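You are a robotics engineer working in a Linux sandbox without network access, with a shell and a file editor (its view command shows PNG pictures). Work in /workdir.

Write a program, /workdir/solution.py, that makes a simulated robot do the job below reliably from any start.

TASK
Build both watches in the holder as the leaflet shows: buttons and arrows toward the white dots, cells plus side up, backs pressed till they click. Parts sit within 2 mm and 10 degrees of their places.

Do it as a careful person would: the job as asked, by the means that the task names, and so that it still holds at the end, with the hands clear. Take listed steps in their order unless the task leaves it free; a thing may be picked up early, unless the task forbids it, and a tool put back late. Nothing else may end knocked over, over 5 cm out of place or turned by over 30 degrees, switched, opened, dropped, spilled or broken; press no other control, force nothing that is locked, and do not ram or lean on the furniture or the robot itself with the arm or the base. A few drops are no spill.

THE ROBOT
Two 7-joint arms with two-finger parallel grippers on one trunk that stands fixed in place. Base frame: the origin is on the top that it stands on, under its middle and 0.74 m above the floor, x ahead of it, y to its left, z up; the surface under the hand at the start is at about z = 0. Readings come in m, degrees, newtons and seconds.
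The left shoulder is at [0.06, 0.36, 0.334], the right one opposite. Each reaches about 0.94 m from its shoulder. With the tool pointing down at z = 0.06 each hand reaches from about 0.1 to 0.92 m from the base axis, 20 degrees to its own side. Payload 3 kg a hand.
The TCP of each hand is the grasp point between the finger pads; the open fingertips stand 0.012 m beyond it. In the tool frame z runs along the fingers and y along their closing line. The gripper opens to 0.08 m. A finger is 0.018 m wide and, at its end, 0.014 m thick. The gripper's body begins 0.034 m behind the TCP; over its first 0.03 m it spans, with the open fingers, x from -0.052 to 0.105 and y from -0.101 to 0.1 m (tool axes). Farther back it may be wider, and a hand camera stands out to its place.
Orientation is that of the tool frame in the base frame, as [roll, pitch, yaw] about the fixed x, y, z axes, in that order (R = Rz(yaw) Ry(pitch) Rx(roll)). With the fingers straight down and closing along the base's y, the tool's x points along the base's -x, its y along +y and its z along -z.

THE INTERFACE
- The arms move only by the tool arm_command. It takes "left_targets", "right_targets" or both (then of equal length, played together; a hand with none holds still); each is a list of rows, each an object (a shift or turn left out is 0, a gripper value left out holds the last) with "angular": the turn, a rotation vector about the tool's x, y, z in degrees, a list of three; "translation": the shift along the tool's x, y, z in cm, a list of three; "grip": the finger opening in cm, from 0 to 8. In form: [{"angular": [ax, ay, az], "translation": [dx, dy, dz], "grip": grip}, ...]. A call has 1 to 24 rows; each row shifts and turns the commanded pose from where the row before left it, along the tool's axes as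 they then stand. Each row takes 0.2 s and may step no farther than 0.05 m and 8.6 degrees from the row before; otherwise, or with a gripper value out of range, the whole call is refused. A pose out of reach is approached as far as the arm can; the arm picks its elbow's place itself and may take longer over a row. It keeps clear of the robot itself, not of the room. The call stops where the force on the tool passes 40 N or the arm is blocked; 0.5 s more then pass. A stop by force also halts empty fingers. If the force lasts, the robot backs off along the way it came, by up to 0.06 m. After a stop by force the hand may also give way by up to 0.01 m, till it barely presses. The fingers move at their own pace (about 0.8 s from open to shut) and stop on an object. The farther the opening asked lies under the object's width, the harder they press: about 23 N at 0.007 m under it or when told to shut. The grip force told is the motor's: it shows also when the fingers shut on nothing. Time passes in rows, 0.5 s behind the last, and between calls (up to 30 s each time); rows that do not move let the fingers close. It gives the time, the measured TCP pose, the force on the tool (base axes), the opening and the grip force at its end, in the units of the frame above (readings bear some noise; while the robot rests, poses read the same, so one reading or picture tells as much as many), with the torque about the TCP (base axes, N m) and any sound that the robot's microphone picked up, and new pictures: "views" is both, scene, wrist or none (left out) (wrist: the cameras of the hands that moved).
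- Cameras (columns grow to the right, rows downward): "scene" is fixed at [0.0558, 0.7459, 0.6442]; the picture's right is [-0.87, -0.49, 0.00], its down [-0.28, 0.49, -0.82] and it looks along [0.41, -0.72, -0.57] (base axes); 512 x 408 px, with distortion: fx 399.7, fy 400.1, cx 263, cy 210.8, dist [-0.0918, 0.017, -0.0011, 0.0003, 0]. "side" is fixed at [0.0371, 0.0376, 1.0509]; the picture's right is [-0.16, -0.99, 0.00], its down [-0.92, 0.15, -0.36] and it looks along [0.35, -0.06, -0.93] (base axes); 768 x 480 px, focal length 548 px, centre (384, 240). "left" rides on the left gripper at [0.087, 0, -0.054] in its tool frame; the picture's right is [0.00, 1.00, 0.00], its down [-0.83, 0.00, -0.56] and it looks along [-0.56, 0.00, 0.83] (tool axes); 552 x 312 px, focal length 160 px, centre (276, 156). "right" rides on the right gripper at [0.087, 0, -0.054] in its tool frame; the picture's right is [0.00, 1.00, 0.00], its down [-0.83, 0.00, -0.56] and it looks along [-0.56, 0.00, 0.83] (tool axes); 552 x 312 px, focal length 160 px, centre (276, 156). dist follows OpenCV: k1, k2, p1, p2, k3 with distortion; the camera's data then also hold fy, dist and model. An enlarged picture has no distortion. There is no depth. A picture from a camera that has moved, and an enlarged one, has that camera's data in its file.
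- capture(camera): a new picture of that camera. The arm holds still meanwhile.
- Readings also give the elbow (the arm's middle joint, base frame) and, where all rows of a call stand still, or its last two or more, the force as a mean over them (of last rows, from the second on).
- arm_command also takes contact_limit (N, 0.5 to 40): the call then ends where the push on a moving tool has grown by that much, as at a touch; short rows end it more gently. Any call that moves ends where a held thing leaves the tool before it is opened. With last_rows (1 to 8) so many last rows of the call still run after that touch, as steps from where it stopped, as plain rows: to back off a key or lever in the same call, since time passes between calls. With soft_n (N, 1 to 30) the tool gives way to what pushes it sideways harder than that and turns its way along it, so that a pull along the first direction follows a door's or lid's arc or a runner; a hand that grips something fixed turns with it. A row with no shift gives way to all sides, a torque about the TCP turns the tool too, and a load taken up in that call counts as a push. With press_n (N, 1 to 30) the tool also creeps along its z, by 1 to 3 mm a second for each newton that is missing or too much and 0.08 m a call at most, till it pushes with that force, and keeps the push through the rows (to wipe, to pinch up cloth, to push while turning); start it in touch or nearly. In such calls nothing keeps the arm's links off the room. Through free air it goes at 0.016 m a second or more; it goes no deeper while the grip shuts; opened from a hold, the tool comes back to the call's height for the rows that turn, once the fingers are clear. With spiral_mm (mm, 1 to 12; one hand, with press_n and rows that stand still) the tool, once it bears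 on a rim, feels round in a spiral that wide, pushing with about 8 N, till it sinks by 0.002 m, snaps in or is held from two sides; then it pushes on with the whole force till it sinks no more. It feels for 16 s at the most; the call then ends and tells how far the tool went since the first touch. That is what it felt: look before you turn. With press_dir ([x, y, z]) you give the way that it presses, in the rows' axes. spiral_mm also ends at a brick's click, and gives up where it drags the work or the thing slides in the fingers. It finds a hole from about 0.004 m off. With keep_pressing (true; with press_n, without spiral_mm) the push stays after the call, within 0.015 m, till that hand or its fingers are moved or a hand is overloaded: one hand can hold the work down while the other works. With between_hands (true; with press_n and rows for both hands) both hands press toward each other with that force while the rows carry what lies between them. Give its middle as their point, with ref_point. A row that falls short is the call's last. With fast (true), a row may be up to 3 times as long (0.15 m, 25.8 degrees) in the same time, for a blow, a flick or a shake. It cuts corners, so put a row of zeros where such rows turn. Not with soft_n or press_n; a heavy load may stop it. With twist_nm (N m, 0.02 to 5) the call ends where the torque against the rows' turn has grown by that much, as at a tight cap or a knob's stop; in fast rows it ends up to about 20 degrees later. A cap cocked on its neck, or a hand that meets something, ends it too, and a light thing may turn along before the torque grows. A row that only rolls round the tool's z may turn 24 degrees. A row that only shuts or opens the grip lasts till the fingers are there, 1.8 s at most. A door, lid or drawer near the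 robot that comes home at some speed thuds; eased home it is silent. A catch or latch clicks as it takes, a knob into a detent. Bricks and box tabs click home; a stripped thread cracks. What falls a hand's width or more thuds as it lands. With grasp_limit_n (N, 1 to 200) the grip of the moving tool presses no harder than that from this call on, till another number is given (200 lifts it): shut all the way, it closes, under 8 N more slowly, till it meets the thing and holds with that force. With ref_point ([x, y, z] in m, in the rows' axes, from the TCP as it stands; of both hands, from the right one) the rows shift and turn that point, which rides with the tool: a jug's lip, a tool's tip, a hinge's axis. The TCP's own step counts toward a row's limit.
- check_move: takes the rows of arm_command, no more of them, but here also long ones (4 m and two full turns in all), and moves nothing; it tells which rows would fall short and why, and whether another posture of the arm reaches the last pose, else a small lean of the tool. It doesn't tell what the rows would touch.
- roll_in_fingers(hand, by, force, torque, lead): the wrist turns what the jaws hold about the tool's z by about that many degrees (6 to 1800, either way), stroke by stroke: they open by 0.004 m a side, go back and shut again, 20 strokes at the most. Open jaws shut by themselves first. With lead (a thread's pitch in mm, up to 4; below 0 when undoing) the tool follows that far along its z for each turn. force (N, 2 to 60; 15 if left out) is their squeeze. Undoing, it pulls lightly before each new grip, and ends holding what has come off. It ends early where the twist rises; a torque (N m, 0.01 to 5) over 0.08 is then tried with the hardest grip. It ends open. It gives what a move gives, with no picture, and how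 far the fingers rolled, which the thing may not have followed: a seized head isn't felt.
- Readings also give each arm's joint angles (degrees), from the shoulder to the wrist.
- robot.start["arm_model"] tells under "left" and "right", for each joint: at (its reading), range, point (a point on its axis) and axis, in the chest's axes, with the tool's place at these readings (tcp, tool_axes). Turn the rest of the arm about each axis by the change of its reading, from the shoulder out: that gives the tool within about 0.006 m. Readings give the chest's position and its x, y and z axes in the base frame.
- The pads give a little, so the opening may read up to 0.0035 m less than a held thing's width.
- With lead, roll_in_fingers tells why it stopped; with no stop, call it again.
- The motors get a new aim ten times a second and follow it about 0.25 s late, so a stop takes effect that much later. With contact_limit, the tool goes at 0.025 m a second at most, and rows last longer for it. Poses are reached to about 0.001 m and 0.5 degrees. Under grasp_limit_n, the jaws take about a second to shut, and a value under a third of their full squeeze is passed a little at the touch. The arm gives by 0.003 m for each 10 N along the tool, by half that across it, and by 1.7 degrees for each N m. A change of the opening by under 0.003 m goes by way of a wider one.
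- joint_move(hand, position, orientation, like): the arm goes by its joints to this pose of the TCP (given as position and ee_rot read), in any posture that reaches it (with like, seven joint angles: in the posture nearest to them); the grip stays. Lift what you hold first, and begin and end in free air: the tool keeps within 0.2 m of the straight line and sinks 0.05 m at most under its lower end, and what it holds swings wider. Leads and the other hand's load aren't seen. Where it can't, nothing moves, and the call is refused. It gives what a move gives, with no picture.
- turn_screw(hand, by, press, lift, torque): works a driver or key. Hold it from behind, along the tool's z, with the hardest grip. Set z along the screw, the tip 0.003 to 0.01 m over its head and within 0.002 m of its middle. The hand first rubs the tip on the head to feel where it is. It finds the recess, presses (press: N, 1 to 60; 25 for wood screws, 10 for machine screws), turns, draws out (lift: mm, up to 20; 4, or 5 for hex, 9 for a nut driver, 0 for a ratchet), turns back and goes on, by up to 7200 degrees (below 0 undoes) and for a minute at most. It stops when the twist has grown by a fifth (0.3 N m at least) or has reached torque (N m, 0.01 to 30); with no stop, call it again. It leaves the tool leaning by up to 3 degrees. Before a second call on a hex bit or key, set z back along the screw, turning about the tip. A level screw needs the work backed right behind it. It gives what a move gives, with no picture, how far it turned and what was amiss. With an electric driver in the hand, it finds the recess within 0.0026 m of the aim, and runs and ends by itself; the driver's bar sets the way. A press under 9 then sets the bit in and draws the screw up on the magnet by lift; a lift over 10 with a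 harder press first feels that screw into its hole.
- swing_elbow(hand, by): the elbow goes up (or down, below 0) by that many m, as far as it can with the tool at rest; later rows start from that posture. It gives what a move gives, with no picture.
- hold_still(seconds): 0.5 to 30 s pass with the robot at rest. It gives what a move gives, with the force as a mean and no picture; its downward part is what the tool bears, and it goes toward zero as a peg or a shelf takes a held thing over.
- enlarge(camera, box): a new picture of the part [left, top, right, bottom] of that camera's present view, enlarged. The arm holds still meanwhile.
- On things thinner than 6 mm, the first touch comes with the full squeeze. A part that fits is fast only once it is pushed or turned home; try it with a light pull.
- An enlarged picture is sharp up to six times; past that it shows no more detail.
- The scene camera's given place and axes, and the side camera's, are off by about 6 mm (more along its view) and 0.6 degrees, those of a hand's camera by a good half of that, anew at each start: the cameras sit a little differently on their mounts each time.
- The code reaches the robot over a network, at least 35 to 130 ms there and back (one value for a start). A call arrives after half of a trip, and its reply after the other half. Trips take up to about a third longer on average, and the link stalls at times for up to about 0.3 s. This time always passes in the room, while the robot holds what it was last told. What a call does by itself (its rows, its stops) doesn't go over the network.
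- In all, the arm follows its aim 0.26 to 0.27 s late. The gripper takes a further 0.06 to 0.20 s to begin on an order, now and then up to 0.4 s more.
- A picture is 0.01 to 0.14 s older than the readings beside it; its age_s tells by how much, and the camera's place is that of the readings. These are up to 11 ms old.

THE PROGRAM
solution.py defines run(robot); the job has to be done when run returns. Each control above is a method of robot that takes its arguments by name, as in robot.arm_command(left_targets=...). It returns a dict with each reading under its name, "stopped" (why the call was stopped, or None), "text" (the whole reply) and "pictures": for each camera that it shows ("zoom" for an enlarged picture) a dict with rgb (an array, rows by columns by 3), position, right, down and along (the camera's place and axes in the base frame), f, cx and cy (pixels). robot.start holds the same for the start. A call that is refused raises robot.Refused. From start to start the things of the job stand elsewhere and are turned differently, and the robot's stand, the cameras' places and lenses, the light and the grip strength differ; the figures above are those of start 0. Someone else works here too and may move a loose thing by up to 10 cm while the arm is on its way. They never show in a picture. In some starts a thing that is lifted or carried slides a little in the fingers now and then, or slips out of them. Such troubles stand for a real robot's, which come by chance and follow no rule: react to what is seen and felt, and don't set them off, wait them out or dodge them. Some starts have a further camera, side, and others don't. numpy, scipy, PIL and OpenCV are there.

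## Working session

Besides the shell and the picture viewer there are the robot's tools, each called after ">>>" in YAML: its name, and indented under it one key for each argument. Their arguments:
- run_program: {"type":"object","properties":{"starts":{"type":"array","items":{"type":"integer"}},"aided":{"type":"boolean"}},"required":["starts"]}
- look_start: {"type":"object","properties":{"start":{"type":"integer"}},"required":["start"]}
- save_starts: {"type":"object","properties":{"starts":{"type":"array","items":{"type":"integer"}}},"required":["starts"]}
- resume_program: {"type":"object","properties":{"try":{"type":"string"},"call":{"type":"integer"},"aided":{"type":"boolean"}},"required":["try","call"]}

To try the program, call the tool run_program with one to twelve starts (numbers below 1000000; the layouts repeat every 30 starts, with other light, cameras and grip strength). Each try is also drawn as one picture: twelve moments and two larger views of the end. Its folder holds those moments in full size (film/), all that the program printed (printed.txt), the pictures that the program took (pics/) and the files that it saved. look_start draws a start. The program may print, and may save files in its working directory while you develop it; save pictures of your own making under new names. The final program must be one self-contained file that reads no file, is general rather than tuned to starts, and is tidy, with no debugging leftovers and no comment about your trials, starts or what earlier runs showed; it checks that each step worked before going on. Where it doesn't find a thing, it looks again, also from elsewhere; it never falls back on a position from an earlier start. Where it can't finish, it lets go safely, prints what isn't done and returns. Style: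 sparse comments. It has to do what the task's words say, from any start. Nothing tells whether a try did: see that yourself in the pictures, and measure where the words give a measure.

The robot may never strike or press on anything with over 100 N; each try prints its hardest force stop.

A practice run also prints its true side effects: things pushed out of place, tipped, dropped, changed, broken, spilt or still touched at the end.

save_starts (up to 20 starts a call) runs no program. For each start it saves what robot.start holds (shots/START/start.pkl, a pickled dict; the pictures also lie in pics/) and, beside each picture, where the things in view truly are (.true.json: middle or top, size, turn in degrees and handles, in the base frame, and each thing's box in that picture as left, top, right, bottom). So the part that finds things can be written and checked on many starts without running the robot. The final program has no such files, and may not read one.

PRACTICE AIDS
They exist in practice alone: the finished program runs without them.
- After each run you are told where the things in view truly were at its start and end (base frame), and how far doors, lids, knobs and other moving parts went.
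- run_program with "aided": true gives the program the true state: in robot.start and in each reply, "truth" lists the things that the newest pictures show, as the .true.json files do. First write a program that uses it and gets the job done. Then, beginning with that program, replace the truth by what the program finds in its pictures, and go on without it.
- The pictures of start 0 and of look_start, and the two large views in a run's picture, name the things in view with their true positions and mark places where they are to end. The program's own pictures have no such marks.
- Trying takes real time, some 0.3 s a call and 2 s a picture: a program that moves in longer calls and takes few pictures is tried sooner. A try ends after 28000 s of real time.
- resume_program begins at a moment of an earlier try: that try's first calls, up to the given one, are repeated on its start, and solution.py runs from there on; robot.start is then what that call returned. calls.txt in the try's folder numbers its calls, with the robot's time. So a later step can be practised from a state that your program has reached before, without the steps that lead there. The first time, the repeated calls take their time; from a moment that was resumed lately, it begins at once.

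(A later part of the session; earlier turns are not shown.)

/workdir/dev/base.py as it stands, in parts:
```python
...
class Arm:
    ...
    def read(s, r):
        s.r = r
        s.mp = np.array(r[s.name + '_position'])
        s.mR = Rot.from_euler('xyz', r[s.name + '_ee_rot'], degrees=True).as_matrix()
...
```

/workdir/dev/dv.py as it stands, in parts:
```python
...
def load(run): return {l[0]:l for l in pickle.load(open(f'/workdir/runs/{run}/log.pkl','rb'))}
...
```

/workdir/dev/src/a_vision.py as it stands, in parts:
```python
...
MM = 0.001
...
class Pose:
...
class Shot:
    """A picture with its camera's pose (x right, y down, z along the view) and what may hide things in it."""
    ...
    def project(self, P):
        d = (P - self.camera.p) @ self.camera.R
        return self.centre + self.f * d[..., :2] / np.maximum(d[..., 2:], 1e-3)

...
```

View /workdir/view/a.png

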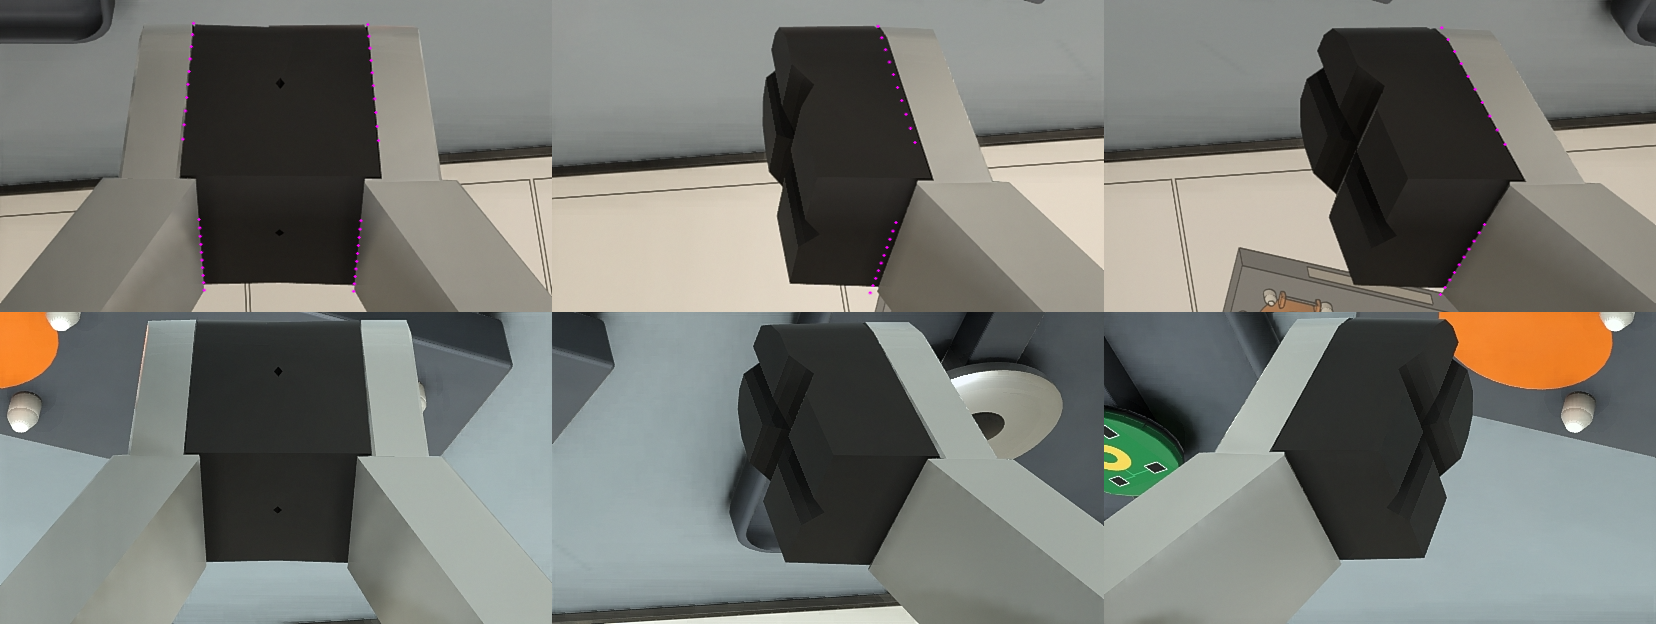

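```bash
cd /workdir && ls -la . dev dev/src runs && cat dev/src/a_vision.py
```

```text
.:
total 44
drwxr-xr-x  8 agent agent 4096 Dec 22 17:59 .
drwxr-xr-x 22 root  root  4096 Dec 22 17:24 ..
drwxr-xr-x  3 agent agent 4096 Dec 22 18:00 dev
drwxr-xr-x  2 agent agent 4096 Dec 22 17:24 pics
drwxr-xr-x  7 agent agent 4096 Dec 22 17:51 runs
drwxr-xr-x 32 agent agent 4096 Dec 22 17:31 shots
-rw-r--r--  1 agent agent 4812 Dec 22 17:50 solution.py
drwxr-xr-x  3 agent agent 4096 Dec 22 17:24 start0
drwxr-xr-x  2 agent agent 4096 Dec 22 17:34 view

dev:
total 72
drwxr-xr-x 3 agent agent 4096 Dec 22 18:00 .
drwxr-xr-x 8 agent agent 4096 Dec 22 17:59 ..
-rw-r--r-- 1 agent agent 1961 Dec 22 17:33 base.py
-rw-r--r-- 1 agent agent 3252 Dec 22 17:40 cal1.py
-rw-r--r-- 1 agent agent 3407 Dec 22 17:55 cal2.py
-rw-r--r-- 1 agent agent 3251 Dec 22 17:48 cal3.py
-rw-r--r-- 1 agent agent 2152 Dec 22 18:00 cal4.py
-rw-r--r-- 1 agent agent 1717 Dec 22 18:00 cal5.py
-rw-r--r-- 1 agent agent 1213 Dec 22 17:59 dv.py
-rw-r--r-- 1 agent agent  521 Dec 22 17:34 grid.py
-rw-r--r-- 1 agent agent  504 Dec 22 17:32 layouts.py
-rw-r--r-- 1 agent agent 2494 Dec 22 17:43 meas.py
-rw-r--r-- 1 agent agent 2827 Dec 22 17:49 meas2.py
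-rw-r--r-- 1 agent agent  920 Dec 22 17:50 meas3.py
-rw-r--r-- 1 agent agent 1977 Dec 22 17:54 meas4.py
-rw-r--r-- 1 agent agent  440 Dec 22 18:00 mount3.pkl
drwxr-xr-x 2 agent agent 4096 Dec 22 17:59 src
-rw-r--r-- 1 agent agent  673 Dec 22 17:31 survey.py

dev/src:
total 24
drwxr-xr-x 2 agent agent  4096 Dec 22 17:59 .
drwxr-xr-x 3 agent agent  4096 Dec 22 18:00 ..
-rw-r--r-- 1 agent agent 12497 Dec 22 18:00 a_vision.py

runs:
total 28
drwxr-xr-x 7 agent agent 4096 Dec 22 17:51 .
drwxr-xr-x 8 agent agent 4096 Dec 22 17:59 ..
drwxr-xr-x 4 agent agent 4096 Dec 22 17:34 003_start0
drwxr-xr-x 4 agent agent 4096 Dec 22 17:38 004_start3
drwxr-xr-x 4 agent agent 4096 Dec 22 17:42 005_start3
drwxr-xr-x 4 agent agent 4096 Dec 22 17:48 006_start3
drwxr-xr-x 4 agent agent 4096 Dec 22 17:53 007_start3
"""Builds two watches in the twin holder, guided by the hand cameras."""
import cv2
import numpy as np
from scipy.ndimage import gaussian_filter1d, map_coordinates
from scipy.optimize import least_squares
from scipy.spatial.transform import Rotation

MM = 0.001
DEG = np.pi / 180
UP = np.array([0.0, 0.0, 1.0])


# ---------------------------------------------------------------- poses

class Pose:
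    def __init__(self, p=(0, 0, 0), R=None):
        self.p = np.array(p, float)
        self.R = np.eye(3) if R is None else np.array(R, float)

    def __matmul__(self, other):
        return Pose(self(other.p), self.R @ other.R)

    def __call__(self, points):
        return np.asarray(points) @ self.R.T + self.p

    def inv(self):
        return Pose(-self.R.T @ self.p, self.R.T)

    def shifted(self, by):
        return Pose(self.p + by, self.R)

    def nudged(self, x):
        return Pose(self.p + x[:3], turn(x[3:]) @ self.R)

    @property
    def yaw(self):
        return np.arctan2(self.R[1, 0], self.R[0, 0])

    @property
    def tilt(self):
        return np.arccos(min(1.0, abs(self.R[2, 2])))


def turn(vector):
    return Rotation.from_rotvec(vector).as_matrix()


def rotvec(R):
    return Rotation.from_matrix(R).as_rotvec()


def level(p, yaw=0.0):
    return Pose(p, turn(UP * yaw))


def wrap(angle):
    return (angle + np.pi) % (2 * np.pi) - np.pi


def norm(v):
    return np.linalg.norm(v, axis=-1)


def unit(v):
    return v / (norm(v)[..., None] + 1e-12)


def heading(angle):
    return np.stack([np.cos(angle), np.sin(angle), 0 * angle], -1)


# ---------------------------------------------------------------- part models (mm, z up from the foot)

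def circle(r, z, x=0.0, tag=0):
    a = np.linspace(0, 2 * np.pi, max(16, int(4 * r)), endpoint=False)
    return edge_rows(r * heading(a) + [x, 0, z], heading(a + np.pi / 2), 0, tag)


def line(a, b, radius=0.0, tag=0):
    """A straight edge; with a radius, a rounded one that shows as an outline."""
    a, b = np.array(a, float), np.array(b, float)
    n = max(2, int(norm(b - a) / 1.2))
    points = a + (np.arange(n)[:, None] + 0.5) / n * (b - a)
    return np.vstack([edge_rows(points, unit(b - a) + 0 * points, r, tag) for r in {radius, -radius}])


def polygon(corners, z, tag=0):
    return np.vstack([line((*a, z), (*b, z), tag=tag) for a, b in zip(corners, corners[1:] + corners[:1])])


def edge_rows(points, tangents, radius, tag):
    return np.c_[points * MM, tangents, np.full(len(points), radius * MM), np.full(len(points), tag)]


def in_profile(P, heights, outer, inner=None):
    r, z = np.hypot(P[..., 0], P[..., 1]), P[..., 2]
    inside = (z > heights[0] + 0.08) & (z < heights[-1] - 0.08) & (r < np.interp(z, heights, outer) - 0.08)
    return inside if inner is None else inside & (r > np.interp(z, heights, inner) + 0.08)


def in_box(P, middle, half, rounding=0.1):
    return norm(np.maximum(abs(P - middle) - half, 0)) < rounding - 0.03


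class Model:
    def __init__(self, edges, solid, radius=0.0, height=0.0):
        rows = np.vstack(edges)
        self.points, self.tangents, self.rounding, self.tags = rows[:, :3], rows[:, 3:6], rows[:, 6], rows[:, 7]
        self.solid = lambda P: solid(P / MM)
        self.radius, self.height = radius * MM, height * MM


TURNING, TELLING = 1, 2  # edges that show the turn; edges that tell it from half a turn more


def shell_model():
    edges = [circle(23, 14), circle(20.2, 14), circle(19, 2), line((16.3, -8, 4.8), (16.3, 8, 4.8), tag=TELLING),
             line((23.3, 0, 6.6), (26, 0, 6.6), 2.7, TELLING)]
    a = np.linspace(0, 2 * np.pi, 12, endpoint=False)
    edges.append(edge_rows(np.c_[26 + 0 * a, 2.3 * np.cos(a), 6.6 + 2.3 * np.sin(a)],
                           np.c_[0 * a, -np.sin(a), np.cos(a)], 0, TELLING))
    for side in (-1, 1):
        edges.append(line((-10, 26 * side, 4.8), (10, 26 * side, 4.8), 0.7, TURNING))
        for x in (-12.1, -11.1, 11.1, 12.1):
            edges += [line((x, 21 * side, z), (x, 27.5 * side, z), 1, TURNING) for z in (3, 6.6)]
            edges.append(line((x, 27.5 * side, 3), (x, 27.5 * side, 6.6), 1, TURNING))

    def solid(P):
        return (in_profile(P, [0, 2, 2.01, 8, 14], [23] * 5, [-1, -1, 19, 19, 20.2])
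                | in_box(abs(P), (11.6, 24, 4.8), (0.5, 3.5, 1.8), 0.95) & (P[..., 2] > 0))
    return Model(edges, solid, 23, 14)


def board_model():
    outline = [tuple(p[:2]) for p in 18.5 * heading(np.linspace(29.5, 330.5, 19) * DEG)]
    edges = [circle(6.04, 4), circle(2.5, 4), polygon([(12.7, 0), (7.5, 3.55), (7.5, -3.55)], 4, TURNING)]
    for x0, x1, y0, y1 in ((4, 8, 7.5, 11.5), (-11, -6, 7, 11), (-11, -7, -11, -6), (2, 8, -11, -8)):
        for d in (-0.08, 0.27):
            corners = [(x0 + d, y0 + d), (x1 - d, y0 + d), (x1 - d, y1 - d), (x0 + d, y1 - d)]
            edges.append(polygon(corners, 4, TURNING))
    edges.append(polygon(outline, 3.85))
    return Model(edges, lambda P: in_profile(P, [0, 3.9], [18.1, 18.1]) & (P[..., 0] < 16), 18.5, 4)


def holder_model():
    edges = []
    for x in (-45, 45):
        edges += [circle(21, 18, x), circle(3.05, 18, x + 32)]

    def solid(P):
        from_peg = np.hypot(abs(abs(P[..., 0]) - 45) - 18.5, abs(P[..., 1]) - 21)
        return (from_peg < 4.3) & (P[..., 2] < 26)
    return Model(edges, solid)


SHELL, BOARD, HOLDER = shell_model(), board_model(), holder_model()
RING = Model([circle(18.5, 4.1), circle(17.6, 5), circle(13.5, 5), circle(12.7, 4.1), circle(18.5, 0.3), circle(12.7, 0.3)],
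             lambda P: in_profile(P, [0, 4.1, 5], [18.5, 18.5, 17.6], [12.7, 12.7, 13.5]), 18.5, 5)
CELL = Model([circle(12.25, 4.3), circle(11.5, 5), circle(12.25, 0.5)],
             lambda P: in_profile(P, [0, 4.3, 5], [12.25, 12.25, 11.5]), 12.25, 5)
BACK = Model([circle(22, 4), circle(22, 1.3), circle(7, 6)],
             lambda P: in_profile(P, [1.3, 4, 5.5], [22, 22, 7]), 22, 6)


# ---------------------------------------------------------------- pictures

class Shot:
    """A picture with its camera's pose (x right, y down, z along the view) and what may hide things in it."""

    def __init__(self, picture, camera, screens=()):
        self.rgb = picture['rgb'].astype(np.float32)
        self.f, self.centre = picture['f'], np.array([picture['cx'], picture['cy']]) - 0.5
        self.camera, self.screens = camera, list(screens)
        self.size = np.array(self.rgb.shape[1::-1])

    def project(self, P):
        d = (P - self.camera.p) @ self.camera.R
        return self.centre + self.f * d[..., :2] / np.maximum(d[..., 2:], 1e-3)

    def shows(self, uv, margin=3):
        return ((uv > margin) & (uv < self.size - 1 - margin)).all(-1)

    def sample(self, uv):
        uv = np.float32(uv)
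        flat = uv.reshape(len(uv), -1, 2)
        found = cv2.remap(self.rgb, flat, None, cv2.INTER_LINEAR, borderMode=cv2.BORDER_REPLICATE)
        return found.reshape(*uv.shape[:-1], 3)

    def scale(self, P):
        return self.f / ((P - self.camera.p) @ self.camera.R[:, 2])

    def clear(self, P, screens=()):
        """Which points have a free line of sight."""
        reach = np.r_[0, 0.2, 0.4, 0.7, np.arange(1, 8, 0.5), np.arange(8, 90, 1.5)] * MM
        rays = P[:, None] + reach[:, None] * unit(self.camera.p - P)[:, None]
        free = self.shows(self.project(P))
        for solid, pose in [*screens, *self.screens]:
            free &= ~solid(pose.inv()(rays)).any(1)
        return free

    def edges(self, model, pose):
        """The model's visible edge points in its own frame, their normals in the picture, and their tags."""
        eye = pose.inv()(self.camera.p)
        points = model.points + model.rounding[:, None] * unit(np.cross(model.tangents, eye - model.points))
        seen = self.clear(pose(points), [(model.solid, pose)])
        points = points[seen]
        along = unit(self.project(pose(points + 0.1 * MM * model.tangents[seen])) - self.project(pose(points)))
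        return points, along[:, ::-1] * [1, -1], model.tags[seen]

    def match(self, uv, normals, width):
        """For each point, the offset along its normal to the likeliest edge, and that edge's contrast."""
        s = np.arange(-2 * width - 4, 2 * width + 4.1) / 2
        line_ = uv[:, None] + s[:, None] * normals[:, None]
        aside = normals[:, None, ::-1] * [1, -1]
        profile = sum(self.sample(line_ + k * aside) for k in (-2, -1, 0, 1, 2)) / 5
        g = 2 * norm(gaussian_filter1d(profile, 1.4, axis=1, order=1))
        mid = g[:, 1:-1]
        peak = (mid >= g[:, :-2]) & (mid > g[:, 2:]) & (abs(s[1:-1]) <= width)
        merit = peak * np.sqrt(np.minimum(mid, 30)) * np.exp(-(s[1:-1] / width) ** 2)
        k, i = merit.argmax(1) + 1, np.arange(len(uv))
        a, b, c = g[i, k - 1], g[i, k], g[i, k + 1]
        return s[k] + np.clip((a - c) / (a - 2 * b + c - 1e-9), -1, 1) / 4, b * (merit.max(1) > 0)

    def edge_maps(self, blur):
        """How edge-like each pixel is, for each of twelve directions of the normal."""
        smooth = cv2.GaussianBlur(self.rgb, (0, 0), blur)
        gy, gx = np.gradient(smooth, axis=(0, 1))
        xx, xy, yy = (gx * gx).sum(2), (gx * gy).sum(2), (gy * gy).sum(2)
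        g = np.array([np.sqrt(np.maximum(c * c * xx + 2 * c * s * xy + s * s * yy, 0))
                      for c, s, _ in np.float32(heading(np.arange(12) * np.pi / 12))]) * blur
        g = g / (g + 4)
        return g - np.roll(g, 6, 0)


def edge_score(shot, maps, P, normals):
    uv = np.rint(shot.project(P)).astype(int)
    inside = shot.shows(uv, 0)
    uv = np.clip(uv, 0, shot.size - 1)
    k = np.rint(np.arctan2(normals[..., 1], normals[..., 0]) * 12 / np.pi).astype(int) % 12
    return (maps[k, uv[..., 1], uv[..., 0]] * inside).mean(-1)


def slide(shot, model, pose, span, round_only=False):
    """The level shift within span that best lays the model's edges on the picture's."""
    for reach, step in ((span, 0.5 * MM), (0.75 * MM, 0.15 * MM)):
        points, normals, tags = shot.edges(model, pose)
        keep = (tags == 0) | (not round_only)
        if keep.sum() < 10:
            break
        maps = shot.edge_maps(max(1.0, 0.6 * step * shot.scale(pose.p)))
        g = np.arange(-reach, reach + step / 2, step)
        shifts = np.stack(np.meshgrid(g, g, [0]), -1).reshape(-1, 3)
        score = edge_score(shot, maps, pose(points[keep]) + shifts[:, None], normals[keep])
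        pose = pose.shifted(shifts[score.argmax()])
    return pose


def spin(shot, model, pose):
    """The turn about the part's own axis that best explains the picture."""
    maps = shot.edge_maps(max(1.0, 0.3 * MM * shot.scale(pose.p)))
    marks = Model([np.c_[model.points, model.tangents, model.rounding, model.tags][model.tags > 0]], None)
    marks.solid = model.solid

    def score(angle):
        turned = pose @ level((0, 0, 0), angle)
        points, normals, _ = shot.edges(marks, turned)
        return edge_score(shot, maps, turned(points), normals) if len(points) > 8 else -1
    return pose @ level((0, 0, 0), max(np.arange(0, 360, 2) * DEG, key=score))


def fit(shots, model, pose, slack, widths=(0.6, 0.4, 0.25, 0.25)):
    """Refines a pose on the edges; slack is its prior spread (3 shifts, 3 turns). Also gives the share of edges met."""
    start, x, slack = pose, np.zeros(6), np.array(slack)
    for width in widths:
        found = []
        for shot in shots:
            points, normals, _ = shot.edges(model, pose)
            if len(points):
                uv, scale = shot.project(pose(points)), shot.scale(pose.p)
                offset, contrast = shot.match(uv, normals, max(2, round(width * MM * scale)))
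                found.append((shot, points, normals, uv + offset[:, None] * normals, contrast, scale))
        if sum(len(f[1]) for f in found) < 20:
            return start, 0.0

        def misses(x):
            moved = start.nudged(x * slack)
            return np.concatenate([((s.project(moved(P)) - uv) * n).sum(1) for s, P, n, uv, _, _ in found])
        contrast = np.concatenate([f[4] for f in found])
        weight = np.minimum(contrast / 8, 1)
        for _ in range(4):
            miss = misses(x)
            J = np.stack([(misses(x + 1e-3 * e) - miss) / 1e-3 for e in np.eye(6)], 1)
            w = weight / (1 + (miss / (2.5 * width)) ** 2) / 4
            x = x - np.linalg.solve(J.T @ (w[:, None] * J) + np.eye(6), J.T @ (w * miss) + x)
        pose = start.nudged(x * slack)
    return pose, float(np.mean((abs(misses(x)) < 1.2) & (contrast > 2)))
```

```bash
cd /workdir && cat dev/dv.py dev/cal5.py dev/base.py dev/layouts.py && cat solution.py
```

```text
import sys,pickle,glob
exec(open('/workdir/dev/src/a_vision.py').read())
np.set_printoptions(precision=2, suppress=True, linewidth=170)
NOM=np.array([[0,1,0],[-.8268,0,-.5625],[-.5625,0,.8268]]).T; NOM=Rotation.from_matrix(NOM).as_matrix()
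def toolpose(l):
    tag,nm,z,r,_=l
    A=Rotation.from_matrix(np.array([z['right'],z['down'],z['along']]).T).as_matrix()
    return Pose(r[nm+'_position'],A@NOM.T)
def mk(l,mount): return Shot(l[2],toolpose(l)@mount)
def overlay(shot,items,k=2):
    im=cv2.resize(shot.rgb,None,fx=k,fy=k,interpolation=cv2.INTER_CUBIC).clip(0,255).astype(np.uint8)
    for model,pose in items:
        P,n,t=shot.edges(model,pose)
        for q in shot.project(pose(P)): cv2.circle(im,tuple(np.rint(((q+.5)*k-.5)*16).astype(int)),14,(255,0,255),-1,cv2.LINE_AA,4)
    return im
def save(ims,n,fn='/workdir/view/a.png'):
    ims=[np.uint8(np.clip(i,0,255)) for i in ims]
    while len(ims)%n: ims.append(np.zeros_like(ims[0]))
    cv2.imwrite(fn,np.vstack([np.hstack(ims[i:i+n]) for i in range(0,len(ims),n)])[...,::-1])
def load(run): return {l[0]:l for l in pickle.load(open(f'/workdir/runs/{run}/log.pkl','rb'))}
def show(p): return f'{p.p*1000} yaw {p.yaw/DEG:.2f} tilt {p.R[:2,2]/DEG}'
exec(open('/workdir/dev/dv.py').read())
mr,ml=[Pose(*m) for m in pickle.load(open('/workdir/dev/mount3.pkl','rb'))]
R=load('004_start3'); L=load('007_start3')
def fm(w,c):
    e=[]
    for s in (-1,1):
        e+=[line((c[0],s*(w/2+c[1]),-4.5),(c[0],s*(w/2+c[1]),8.5)),line((6,s*(w/2+c[3]),c[2]),(-7,s*(w/2+c[3]),c[2]))]
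    return Model(e,lambda P:P[...,0]>1e9)
ims=[]
for D,m,keys in ((R,mr,('f00','f40','f80')),(L,ml,('f000','f801','f80-1'))):
    c=np.array([9,7.6,-6.3,6.8,0,0]); 
    W=[D[k][3][D[k][1]+'_width']*1000 for k in keys]; print(W)
    for wd in (9,6,3,2):
        F=[]
        for k,w in zip(keys,W):
            s=Shot(D[k][2],m); M=fm(w,c); P=M.points+[0,c[4]*MM,0]; uv=s.project(P); n=unit(s.project(P+1e-4*M.tangents)-uv)[:,::-1]*[1,-1]
            ok=s.shows(uv); o,ct=s.match(uv,n,wd); F.append((s,w,n,uv+o[:,None]*n,ok*(ct>8)))
        r=least_squares(lambda c:np.concatenate([((s.project(fm(w,c).points+[0,c[4]*MM,0])-uv)*n).sum(1)*ok for s,w,n,uv,ok in F]),c,loss='soft_l1',f_scale=.3); c=r.x
    print(c,np.median(abs(r.fun[r.fun!=0])))
    for k,w in zip(keys,W): ims.append(overlay(Shot(D[k][2],m),[(fm(w,c),Pose((0,c[4]*MM,0)))],1))
    s=Shot(D[keys[0]][2],m)
    z=np.arange(9,14,.02); P=np.stack([0*z+8.5,0*z+10,z],-1)*MM; g=norm(gaussian_filter1d(s.sample(s.project(P)),4,axis=0,order=1)); print('tip edge z at x=8.5',z[g.argmax()])
    x=np.arange(-12,-6,.02); P=np.stack([x,0*x+3,0*x+c[2]],-1)*MM; g=norm(gaussian_filter1d(s.sample(s.project(P)),4,axis=0,order=1)); print('far edge x',x[g.argmax()])
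    x=np.arange(6,12,.02); P=np.stack([x,0*x+3,0*x+c[2]],-1)*MM; g=norm(gaussian_filter1d(s.sample(s.project(P)),4,axis=0,order=1)); print('near edge x',x[g.argmax()])
save(ims,3)
import numpy as np, cv2, pickle
from scipy.spatial.transform import Rotation as Rot

def down(yaw, lean=0.0):
    return (Rot.from_euler('z', yaw, degrees=True) * Rot.from_euler('y', lean, degrees=True)).as_matrix() @ np.diag([-1., 1, -1])

class Arm:
    def __init__(s, robot, name):
        s.robot, s.name = robot, name
        s.read(robot.start)
        s.p, s.R = s.mp.copy(), s.mR.copy()
    def read(s, r):
        s.r = r
        s.mp = np.array(r[s.name + '_position'])
        s.mR = Rot.from_euler('xyz', r[s.name + '_ee_rot'], degrees=True).as_matrix()
    def rows(s, p, R, grip=None, step=0.045, turn=8.0):
        rv = Rot.from_matrix(s.R.T @ R).as_rotvec()
        n = max(1, int(np.ceil(max(np.linalg.norm(p - s.p) / step, np.degrees(np.linalg.norm(rv)) / turn))))
        out = []
        for i in range(n):
            Ri = s.R @ Rot.from_rotvec(rv * i / n).as_matrix()
            row = dict(translation=(Ri.T @ (p - s.p) / n * 100).tolist(), angular=np.degrees(rv / n).tolist())
            if grip is not None: row['grip'] = grip * 100
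            out.append(row)
        return out
    def go(s, p, R=None, grip=None, step=0.045, **kw):
        p = np.array(p, float); R = s.R if R is None else R
        rows = s.rows(p, R, grip, step)
        for i in range(0, len(rows), 24):
            r = s.robot.arm_command(**{s.name + '_targets': rows[i:i + 24]}, **kw)
            s.read(r)
            if r['stopped']: break
        s.p, s.R = p, R
        if r['stopped']: s.p, s.R = s.mp.copy(), s.mR.copy()
        print(s.name, 'go', np.round(p, 4), 'err mm', np.round((s.mp - p) * 1000, 2), 'deg', np.round(np.degrees(Rot.from_matrix(s.mR @ R.T).as_rotvec()), 2), r['stopped'], r[s.name+'_force'], r[s.name+'_joint angles'])
        return r

def project(c, P):
    d = np.asarray(P, float) - c['position']
    z = d @ c['along']
    return np.stack([c['cx'] + c['f'] * (d @ c['right']) / z, c['cy'] + c['f'] * (d @ c['down']) / z], -1)
import json,glob
for s in range(30):
    T={}
    best=[]
    for c in ['side','scene']:
        t=json.load(open(f'shots/{s}/pics/000_{c}.true.json'))['things']
        for a in t:
            T[(a['name'],tuple(a['centre']))]=a
    print(s,len(T),' | '.join(f"{a['name'].split()[0][:3]}{a['name'].split()[-1][:2]} {a['centre'][0]*1000:.0f},{a['centre'][1]*1000:.0f},{a['centre'][2]*1000:.0f} y{a['yaw']:.0f}"+(f" T{a['tilt']}" if a['tilt'] else '') for a in sorted(T.values(),key=lambda a:a['name'])))
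import numpy as np, cv2, pickle
from scipy.spatial.transform import Rotation as Rot

def down(yaw, lean=0.0):
    return (Rot.from_euler('z', yaw, degrees=True) * Rot.from_euler('y', lean, degrees=True)).as_matrix() @ np.diag([-1., 1, -1])

class Arm:
    def __init__(s, robot, name):
        s.robot, s.name = robot, name
        s.read(robot.start)
        s.p, s.R = s.mp.copy(), s.mR.copy()
    def read(s, r):
        s.r = r
        s.mp = np.array(r[s.name + '_position'])
        s.mR = Rot.from_euler('xyz', r[s.name + '_ee_rot'], degrees=True).as_matrix()
    def rows(s, p, R, grip=None, step=0.045, turn=8.0):
        rv = Rot.from_matrix(s.R.T @ R).as_rotvec()
        n = max(1, int(np.ceil(max(np.linalg.norm(p - s.p) / step, np.degrees(np.linalg.norm(rv)) / turn))))
        out = []
        for i in range(n):
            Ri = s.R @ Rot.from_rotvec(rv * i / n).as_matrix()
            row = dict(translation=(Ri.T @ (p - s.p) / n * 100).tolist(), angular=np.degrees(rv / n).tolist())
            if grip is not None: row['grip'] = grip * 100
            out.append(row)
        return out
    def go(s, p, R=None, grip=None, step=0.045, **kw):
        p = np.array(p, float); R = s.R if R is None else R
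        rows = s.rows(p, R, grip, step)
        for i in range(0, len(rows), 24):
            r = s.robot.arm_command(**{s.name + '_targets': rows[i:i + 24]}, **kw)
            s.read(r)
            if r['stopped']: break
        s.p, s.R = p, R
        if r['stopped']: s.p, s.R = s.mp.copy(), s.mR.copy()
        print(s.name, 'go', np.round(p, 4), 'err mm', np.round((s.mp - p) * 1000, 2), 'deg', np.round(np.degrees(Rot.from_matrix(s.mR @ R.T).as_rotvec()), 2), r['stopped'], r[s.name+'_force'], r[s.name+'_joint angles'])
        return r

def project(c, P):
    d = np.asarray(P, float) - c['position']
    z = d @ c['along']
    return np.stack([c['cx'] + c['f'] * (d @ c['right']) / z, c['cy'] + c['f'] * (d @ c['down']) / z], -1)

LOG = []
def nominal(arm):
    return dict(position=arm.mp + arm.mR @ [0.087, 0, -0.054], right=arm.mR @ [0, 1, 0], down=arm.mR @ [-0.8263, 0, -0.5632], along=arm.mR @ [-0.5632, 0, 0.8263], f=160.5, cx=276, cy=156)
def zoom(robot, arm, P, mag, tag):
    u, v = project(nominal(arm), P)
    hw, hh = 276 / mag, 156 / mag
    u = np.clip(u, hw, 552 - hw); v = np.clip(v, hh, 312 - hh)
    r = robot.enlarge(camera=arm.name, box=[round(u-hw), round(v-hh), round(u+hw), round(v+hh)])
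    z = r['pictures']['zoom']
    LOG.append((tag, arm.name, z, {k: v for k, v in arm.r.items() if k != 'pictures'}, {k: v for k, v in r.items() if k != 'pictures'}))
    cv2.imwrite(f'z_{tag}.png', z['rgb'][..., ::-1])
    return r
def rest(robot, arm, t=0.5):
    r = robot.hold_still(seconds=t); arm.read(r)
    print('   rest', r['t'], 'err mm', np.round((arm.mp - arm.p) * 1000, 2), 'deg', np.round(np.degrees(Rot.from_matrix(arm.mR @ arm.R.T).as_rotvec()), 2), r[arm.name+'_force'])
    return r
def truth(robot, name):
    r = robot.capture(camera='side')
    return [t for t in r['truth'] if name in t['name']]



def chk(robot, arm, poses):
    p, R = arm.p, arm.R; rows = []
    for q, S in poses:
        rows.append(dict(translation=(R.T @ (np.array(q) - p) * 100).tolist(), angular=np.degrees(Rot.from_matrix(R.T @ S).as_rotvec()).tolist()))
        p, R = np.array(q), S
    r = robot.check_move(**{arm.name + '_targets': rows})
    print('CHECK', arm.name, poses[-1][0], {k: v for k, v in r.items() if k not in ('truth', 'text')}, '|', r['text'])

def run(robot):
    L, A = Arm(robot, 'left'), Arm(robot, 'right')
    A.go([0.42, -0.45, 0.3], down(0))
    L.go([0.4, 0.15, 0.3], down(0))
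    H = np.array([0.368, 0.017, 0.018]) + 0.045 * np.array([np.cos(np.radians(-111)), np.sin(np.radians(-111)), 0])
    L.go([H[0], H[1], 0.05], down(0))
    steps = [[0,0,0]]*2 + [[.3,0,0]]*5 + [[-.3,0,0]]*4 + [[0,.3,0]]*4 + [[0,0,-.3]]*4 + [[0,0,5],[0,0,-5],[4,0,0],[-4,0,0],[0,-4,0],[0,4,0],[0,0,15],[0,0,-15]]
    for k, d in enumerate(steps):
        L.go(L.p + np.array(d) / 1000); rest(robot, L)
        zoom(robot, L, H, 5, f's{k:02d}')
        LOG[-1][3]['cmd'] = L.p.copy()
    L.go([0.25, 0.05, 0.12], down(0))
    for g in (0.08, 0.0):
        r = L.go(L.p, grip=g); r = rest(robot, L)
        for sg in ((1, -1) if g else (0,)):
            zoom(robot, L, L.mp + L.mR @ [0, sg * (g / 2 + 0.005), 0.003], 6, f'f{int(g*1000):02d}{sg}')
    L.go([H[0], H[1], 0.036], down(0))
    for k in range(16):
        r = L.go(L.p - [0, 0, 0.0005]); r = rest(robot, L, 1.0)
        print('TOUCH', L.p[2], L.mp[2], r['left_mean force'])
        if k > 5:
            zoom(robot, L, H, 5, f't{k:02d}'); LOG[-1][3]['cmd'] = L.p.copy()
        if abs(r['left_mean force'][2]) > 10: break
    L.go([H[0], H[1], 0.06], down(0))
    pickle.dump(LOG, open('log.pkl', 'wb'))
```

```bash
cd /workdir && sed -i 's/c=np.array(\[9,7.6,-6.3,6.8,0,0\])/c=np.array([8.7,8.0,-8.6,6.8,0,0])/' dev/cal5.py && python dev/cal5.py; cat shots/0/pics/000_side.true.json | head -c 2500; ls shots/0 shots/0/pics start0/pics
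```

```text
[0.1, 40.0, 79.8]
[13.08  7.79 -8.42  6.47  0.11  0.  ] 0.07060003958002373
tip edge z at x=8.5 9.879999999999981
far edge x -6.700000000000113
near edge x 8.33999999999995
[0.0, 79.9, 79.9]
[-6.33  9.99 -7.73  6.72 -0.01  0.  ] 0.40398689270327764
tip edge z at x=8.5 9.779999999999983
far edge x -11.380000000000013
near edge x 11.859999999999875
{"time_s": 0.0, "things": [{"name": "twin case holder", "centre": [0.314, 0.032, 0.013], "size": [0.17, 0.076, 0.026], "yaw": 43.0, "tilt": 0, "foot_top_z": [0.0, 0.026], "box": [322, 259, 414, 342]}, {"name": "teal watch shell", "centre": [0.386, 0.271, 0.011], "size": [0.049, 0.057, 0.014], "yaw": -81.0, "tilt": 0, "foot_top_z": [0.004, 0.018], "box": [230, 267, 255, 298]}, {"name": "green display board", "centre": [0.411, -0.147, 0.014], "size": [0.035, 0.037, 0.004], "yaw": -67.0, "tilt": 0, "foot_top_z": [0.012, 0.016], "box": [440, 230, 458, 248]}, {"name": "white spacer ring", "centre": [0.345, -0.146, 0.015], "size": [0.037, 0.037, 0.005], "yaw": -92.0, "tilt": 0, "foot_top_z": [0.012, 0.017], "box": [445, 261, 464, 279]}, {"name": "coin cell", "centre": [0.283, -0.144, 0.015], "size": [0.024, 0.024, 0.005], "yaw": -92.0, "tilt": 0, "foot_top_z": [0.012, 0.017], "box": [454, 294, 467, 306]}, {"name": "orange watch shell", "centre": [0.317, 0.356, 0.007], "size": [0.049, 0.057, 0.014], "yaw": -90.0, "tilt": 0, "foot_top_z": [0.0, 0.014], "box": [188, 308, 214, 339]}, {"name": "green display board", "centre": [0.41, -0.215, 0.014], "size": [0.035, 0.037, 0.004], "yaw": -112.0, "tilt": 0, "foot_top_z": [0.012, 0.016], "box": [473, 226, 491, 244]}, {"name": "white spacer ring", "centre": [0.343, -0.214, 0.015], "size": [0.037, 0.037, 0.005], "yaw": -92.0, "tilt": 0, "foot_top_z": [0.012, 0.017], "box": [479, 257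, 498, 275]}, {"name": "coin cell", "centre": [0.281, -0.212, 0.015], "size": [0.024, 0.024, 0.005], "yaw": -52.0, "tilt": 0, "foot_top_z": [0.012, 0.017], "box": [488, 289, 501, 302]}, {"name": "steel back cover", "centre": [0.387, 0.204, 0.015], "size": [0.044, 0.044, 0.006], "yaw": -89.0, "tilt": 0, "foot_top_z": [0.012, 0.018], "box": [265, 265, 288, 287]}, {"name": "steel back cover", "centre": [0.291, 0.203, 0.015], "size": [0.044, 0.044, 0.006], "yaw": -89.0, "tilt": 0, "foot_top_z": [0.012, 0.018], "box": [270, 312, 293, 335]}, {"name": "watch leaflet", "centre": [0.622, -0.09, 0.133], "size": [0.42, 0.193, 0.265], "yaw": -94.0, "tilt": 0, "foot_top_z": [0.0, 0.265], "box": [285, 45, 522, 203]}]}shots/0:
pics
start.pkl

shots/0/pics:
000_left.json
000_left.png
000_left.true.json
000_right.json
000_right.png
000_right.true.json
000_scene.json
000_scene.png
000_scene.true.json
000_side.json
000_side.png
000_side.true.json

start0/pics:
000_left.json
000_left.png
000_right.json
000_right.png
000_scene.json
000_scene.png
000_side.json
000_side.png
```

View /workdir/view/a.png

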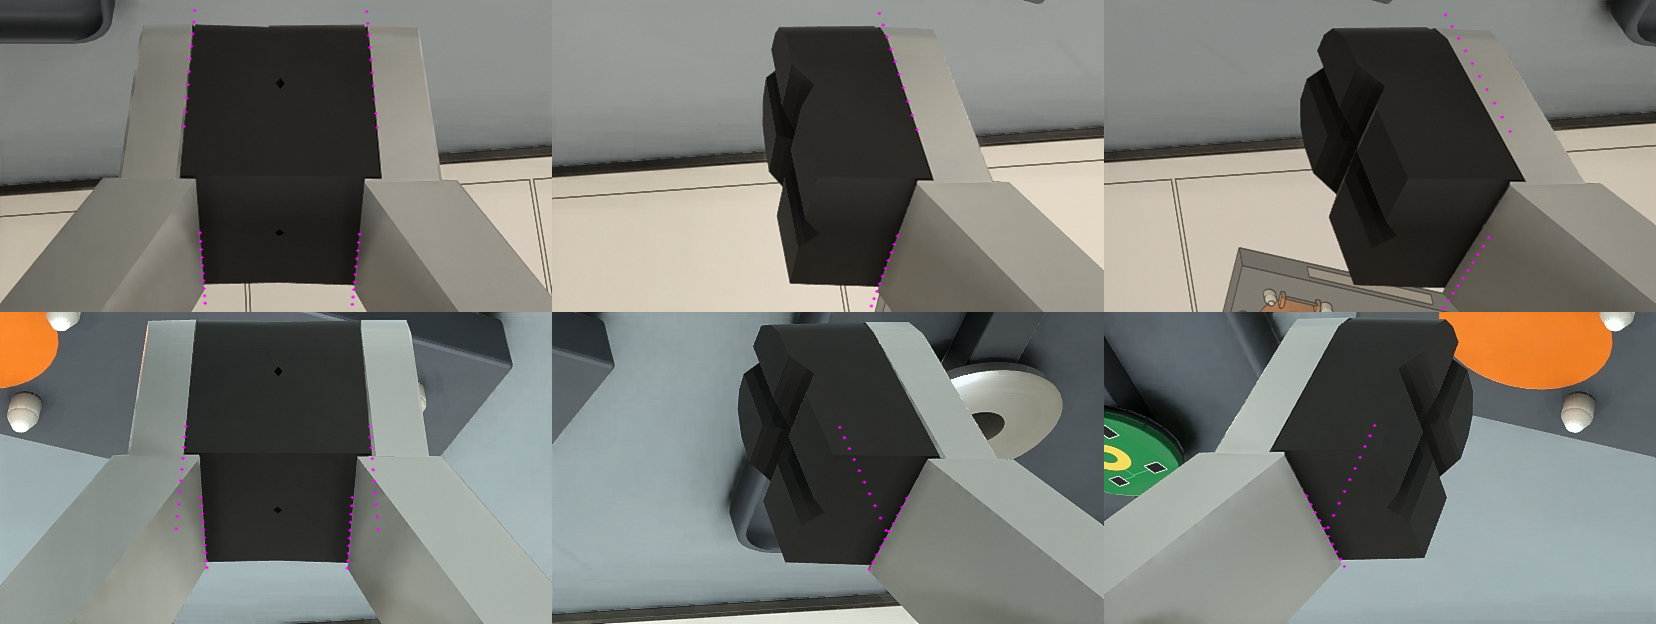

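View /workdir/start0/pics/000_side.png

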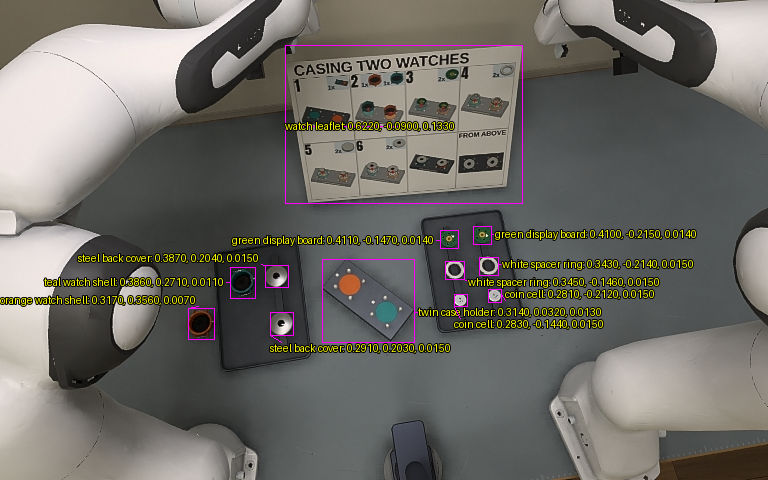

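```bash
cd /workdir && cat > dev/cal6.py <<'E'
exec(open('/workdir/dev/dv.py').read())
mr,ml=[Pose(*m) for m in pickle.load(open('/workdir/dev/mount3.pkl','rb'))]
R=load('004_start3'); L=load('007_start3')
obs={'right':(R,mr,{'A':[('f00',1,381,178),('f00',-1,181,178),('f40',1,380,180),('f80',1,422,182)],
  'B':[('f00',1,358,283),('f00',-1,206,283),('f40',1,324,287),('f80',1,343,288)],
  'C':[('f00',1,368,26),('f00',-1,194,26),('f40',1,332,29)]}),
 'left':(L,ml,{'A':[('f000',1,372,454-312),('f000',-1,183,454-312),('f801',1,940-552,458-312),('f80-1',-1,1271-1104,452-312)],
  'B':[('f000',1,349,562-312),('f000',-1,206,562-312),('f801',1,870-552,568-312),('f80-1',-1,1338-1104,560-312)],
  'C':[('f000',1,360,321-312),('f000',-1,196,321-312),('f801',1,866-552,322-312),('f80-1',-1,1350-1104,320-312)]})}
for nm,(D,m,O) in obs.items():
    for k,o in O.items():
        def f(c):
            return np.concatenate([Shot(D[t][2],m).project(np.array([c[0],s*(D[t][3][nm+'_width']*500+c[1])+c[3],c[2]])*MM)-[u,v] for t,s,u,v in o])
        r=least_squares(f,[9,8,0,0]); print(nm,k,r.x,r.fun)
E
python dev/cal6.py
```

```text
right A [11.43  7.94 -7.26  0.26] [ 1.73  0.44  0.01 -1.1  -3.47  0.37  1.73  0.29]
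right B [-5.44  6.73 -7.19  0.44] [ 0.07  1.25 -0.    0.08 -0.16 -1.03  0.08 -0.31]
right C [12.97  7.77  6.18  0.18] [-0.01  0.88  0.   -0.44  0.   -0.43]
left A [11.    8.1  -7.34  0.03] [-1.11  0.71 -1.11  0.29  1.1  -2.23  1.11  1.24]
left B [-5.48  6.79 -7.77 -0.08] [-1.61  1.22 -1.61  0.78  1.61 -3.5   1.61  1.51]
left C [10.23  8.15  8.05  0.13] [ 0.17  0.11  0.18 -0.11 -0.17 -0.38 -0.18  0.38]
```

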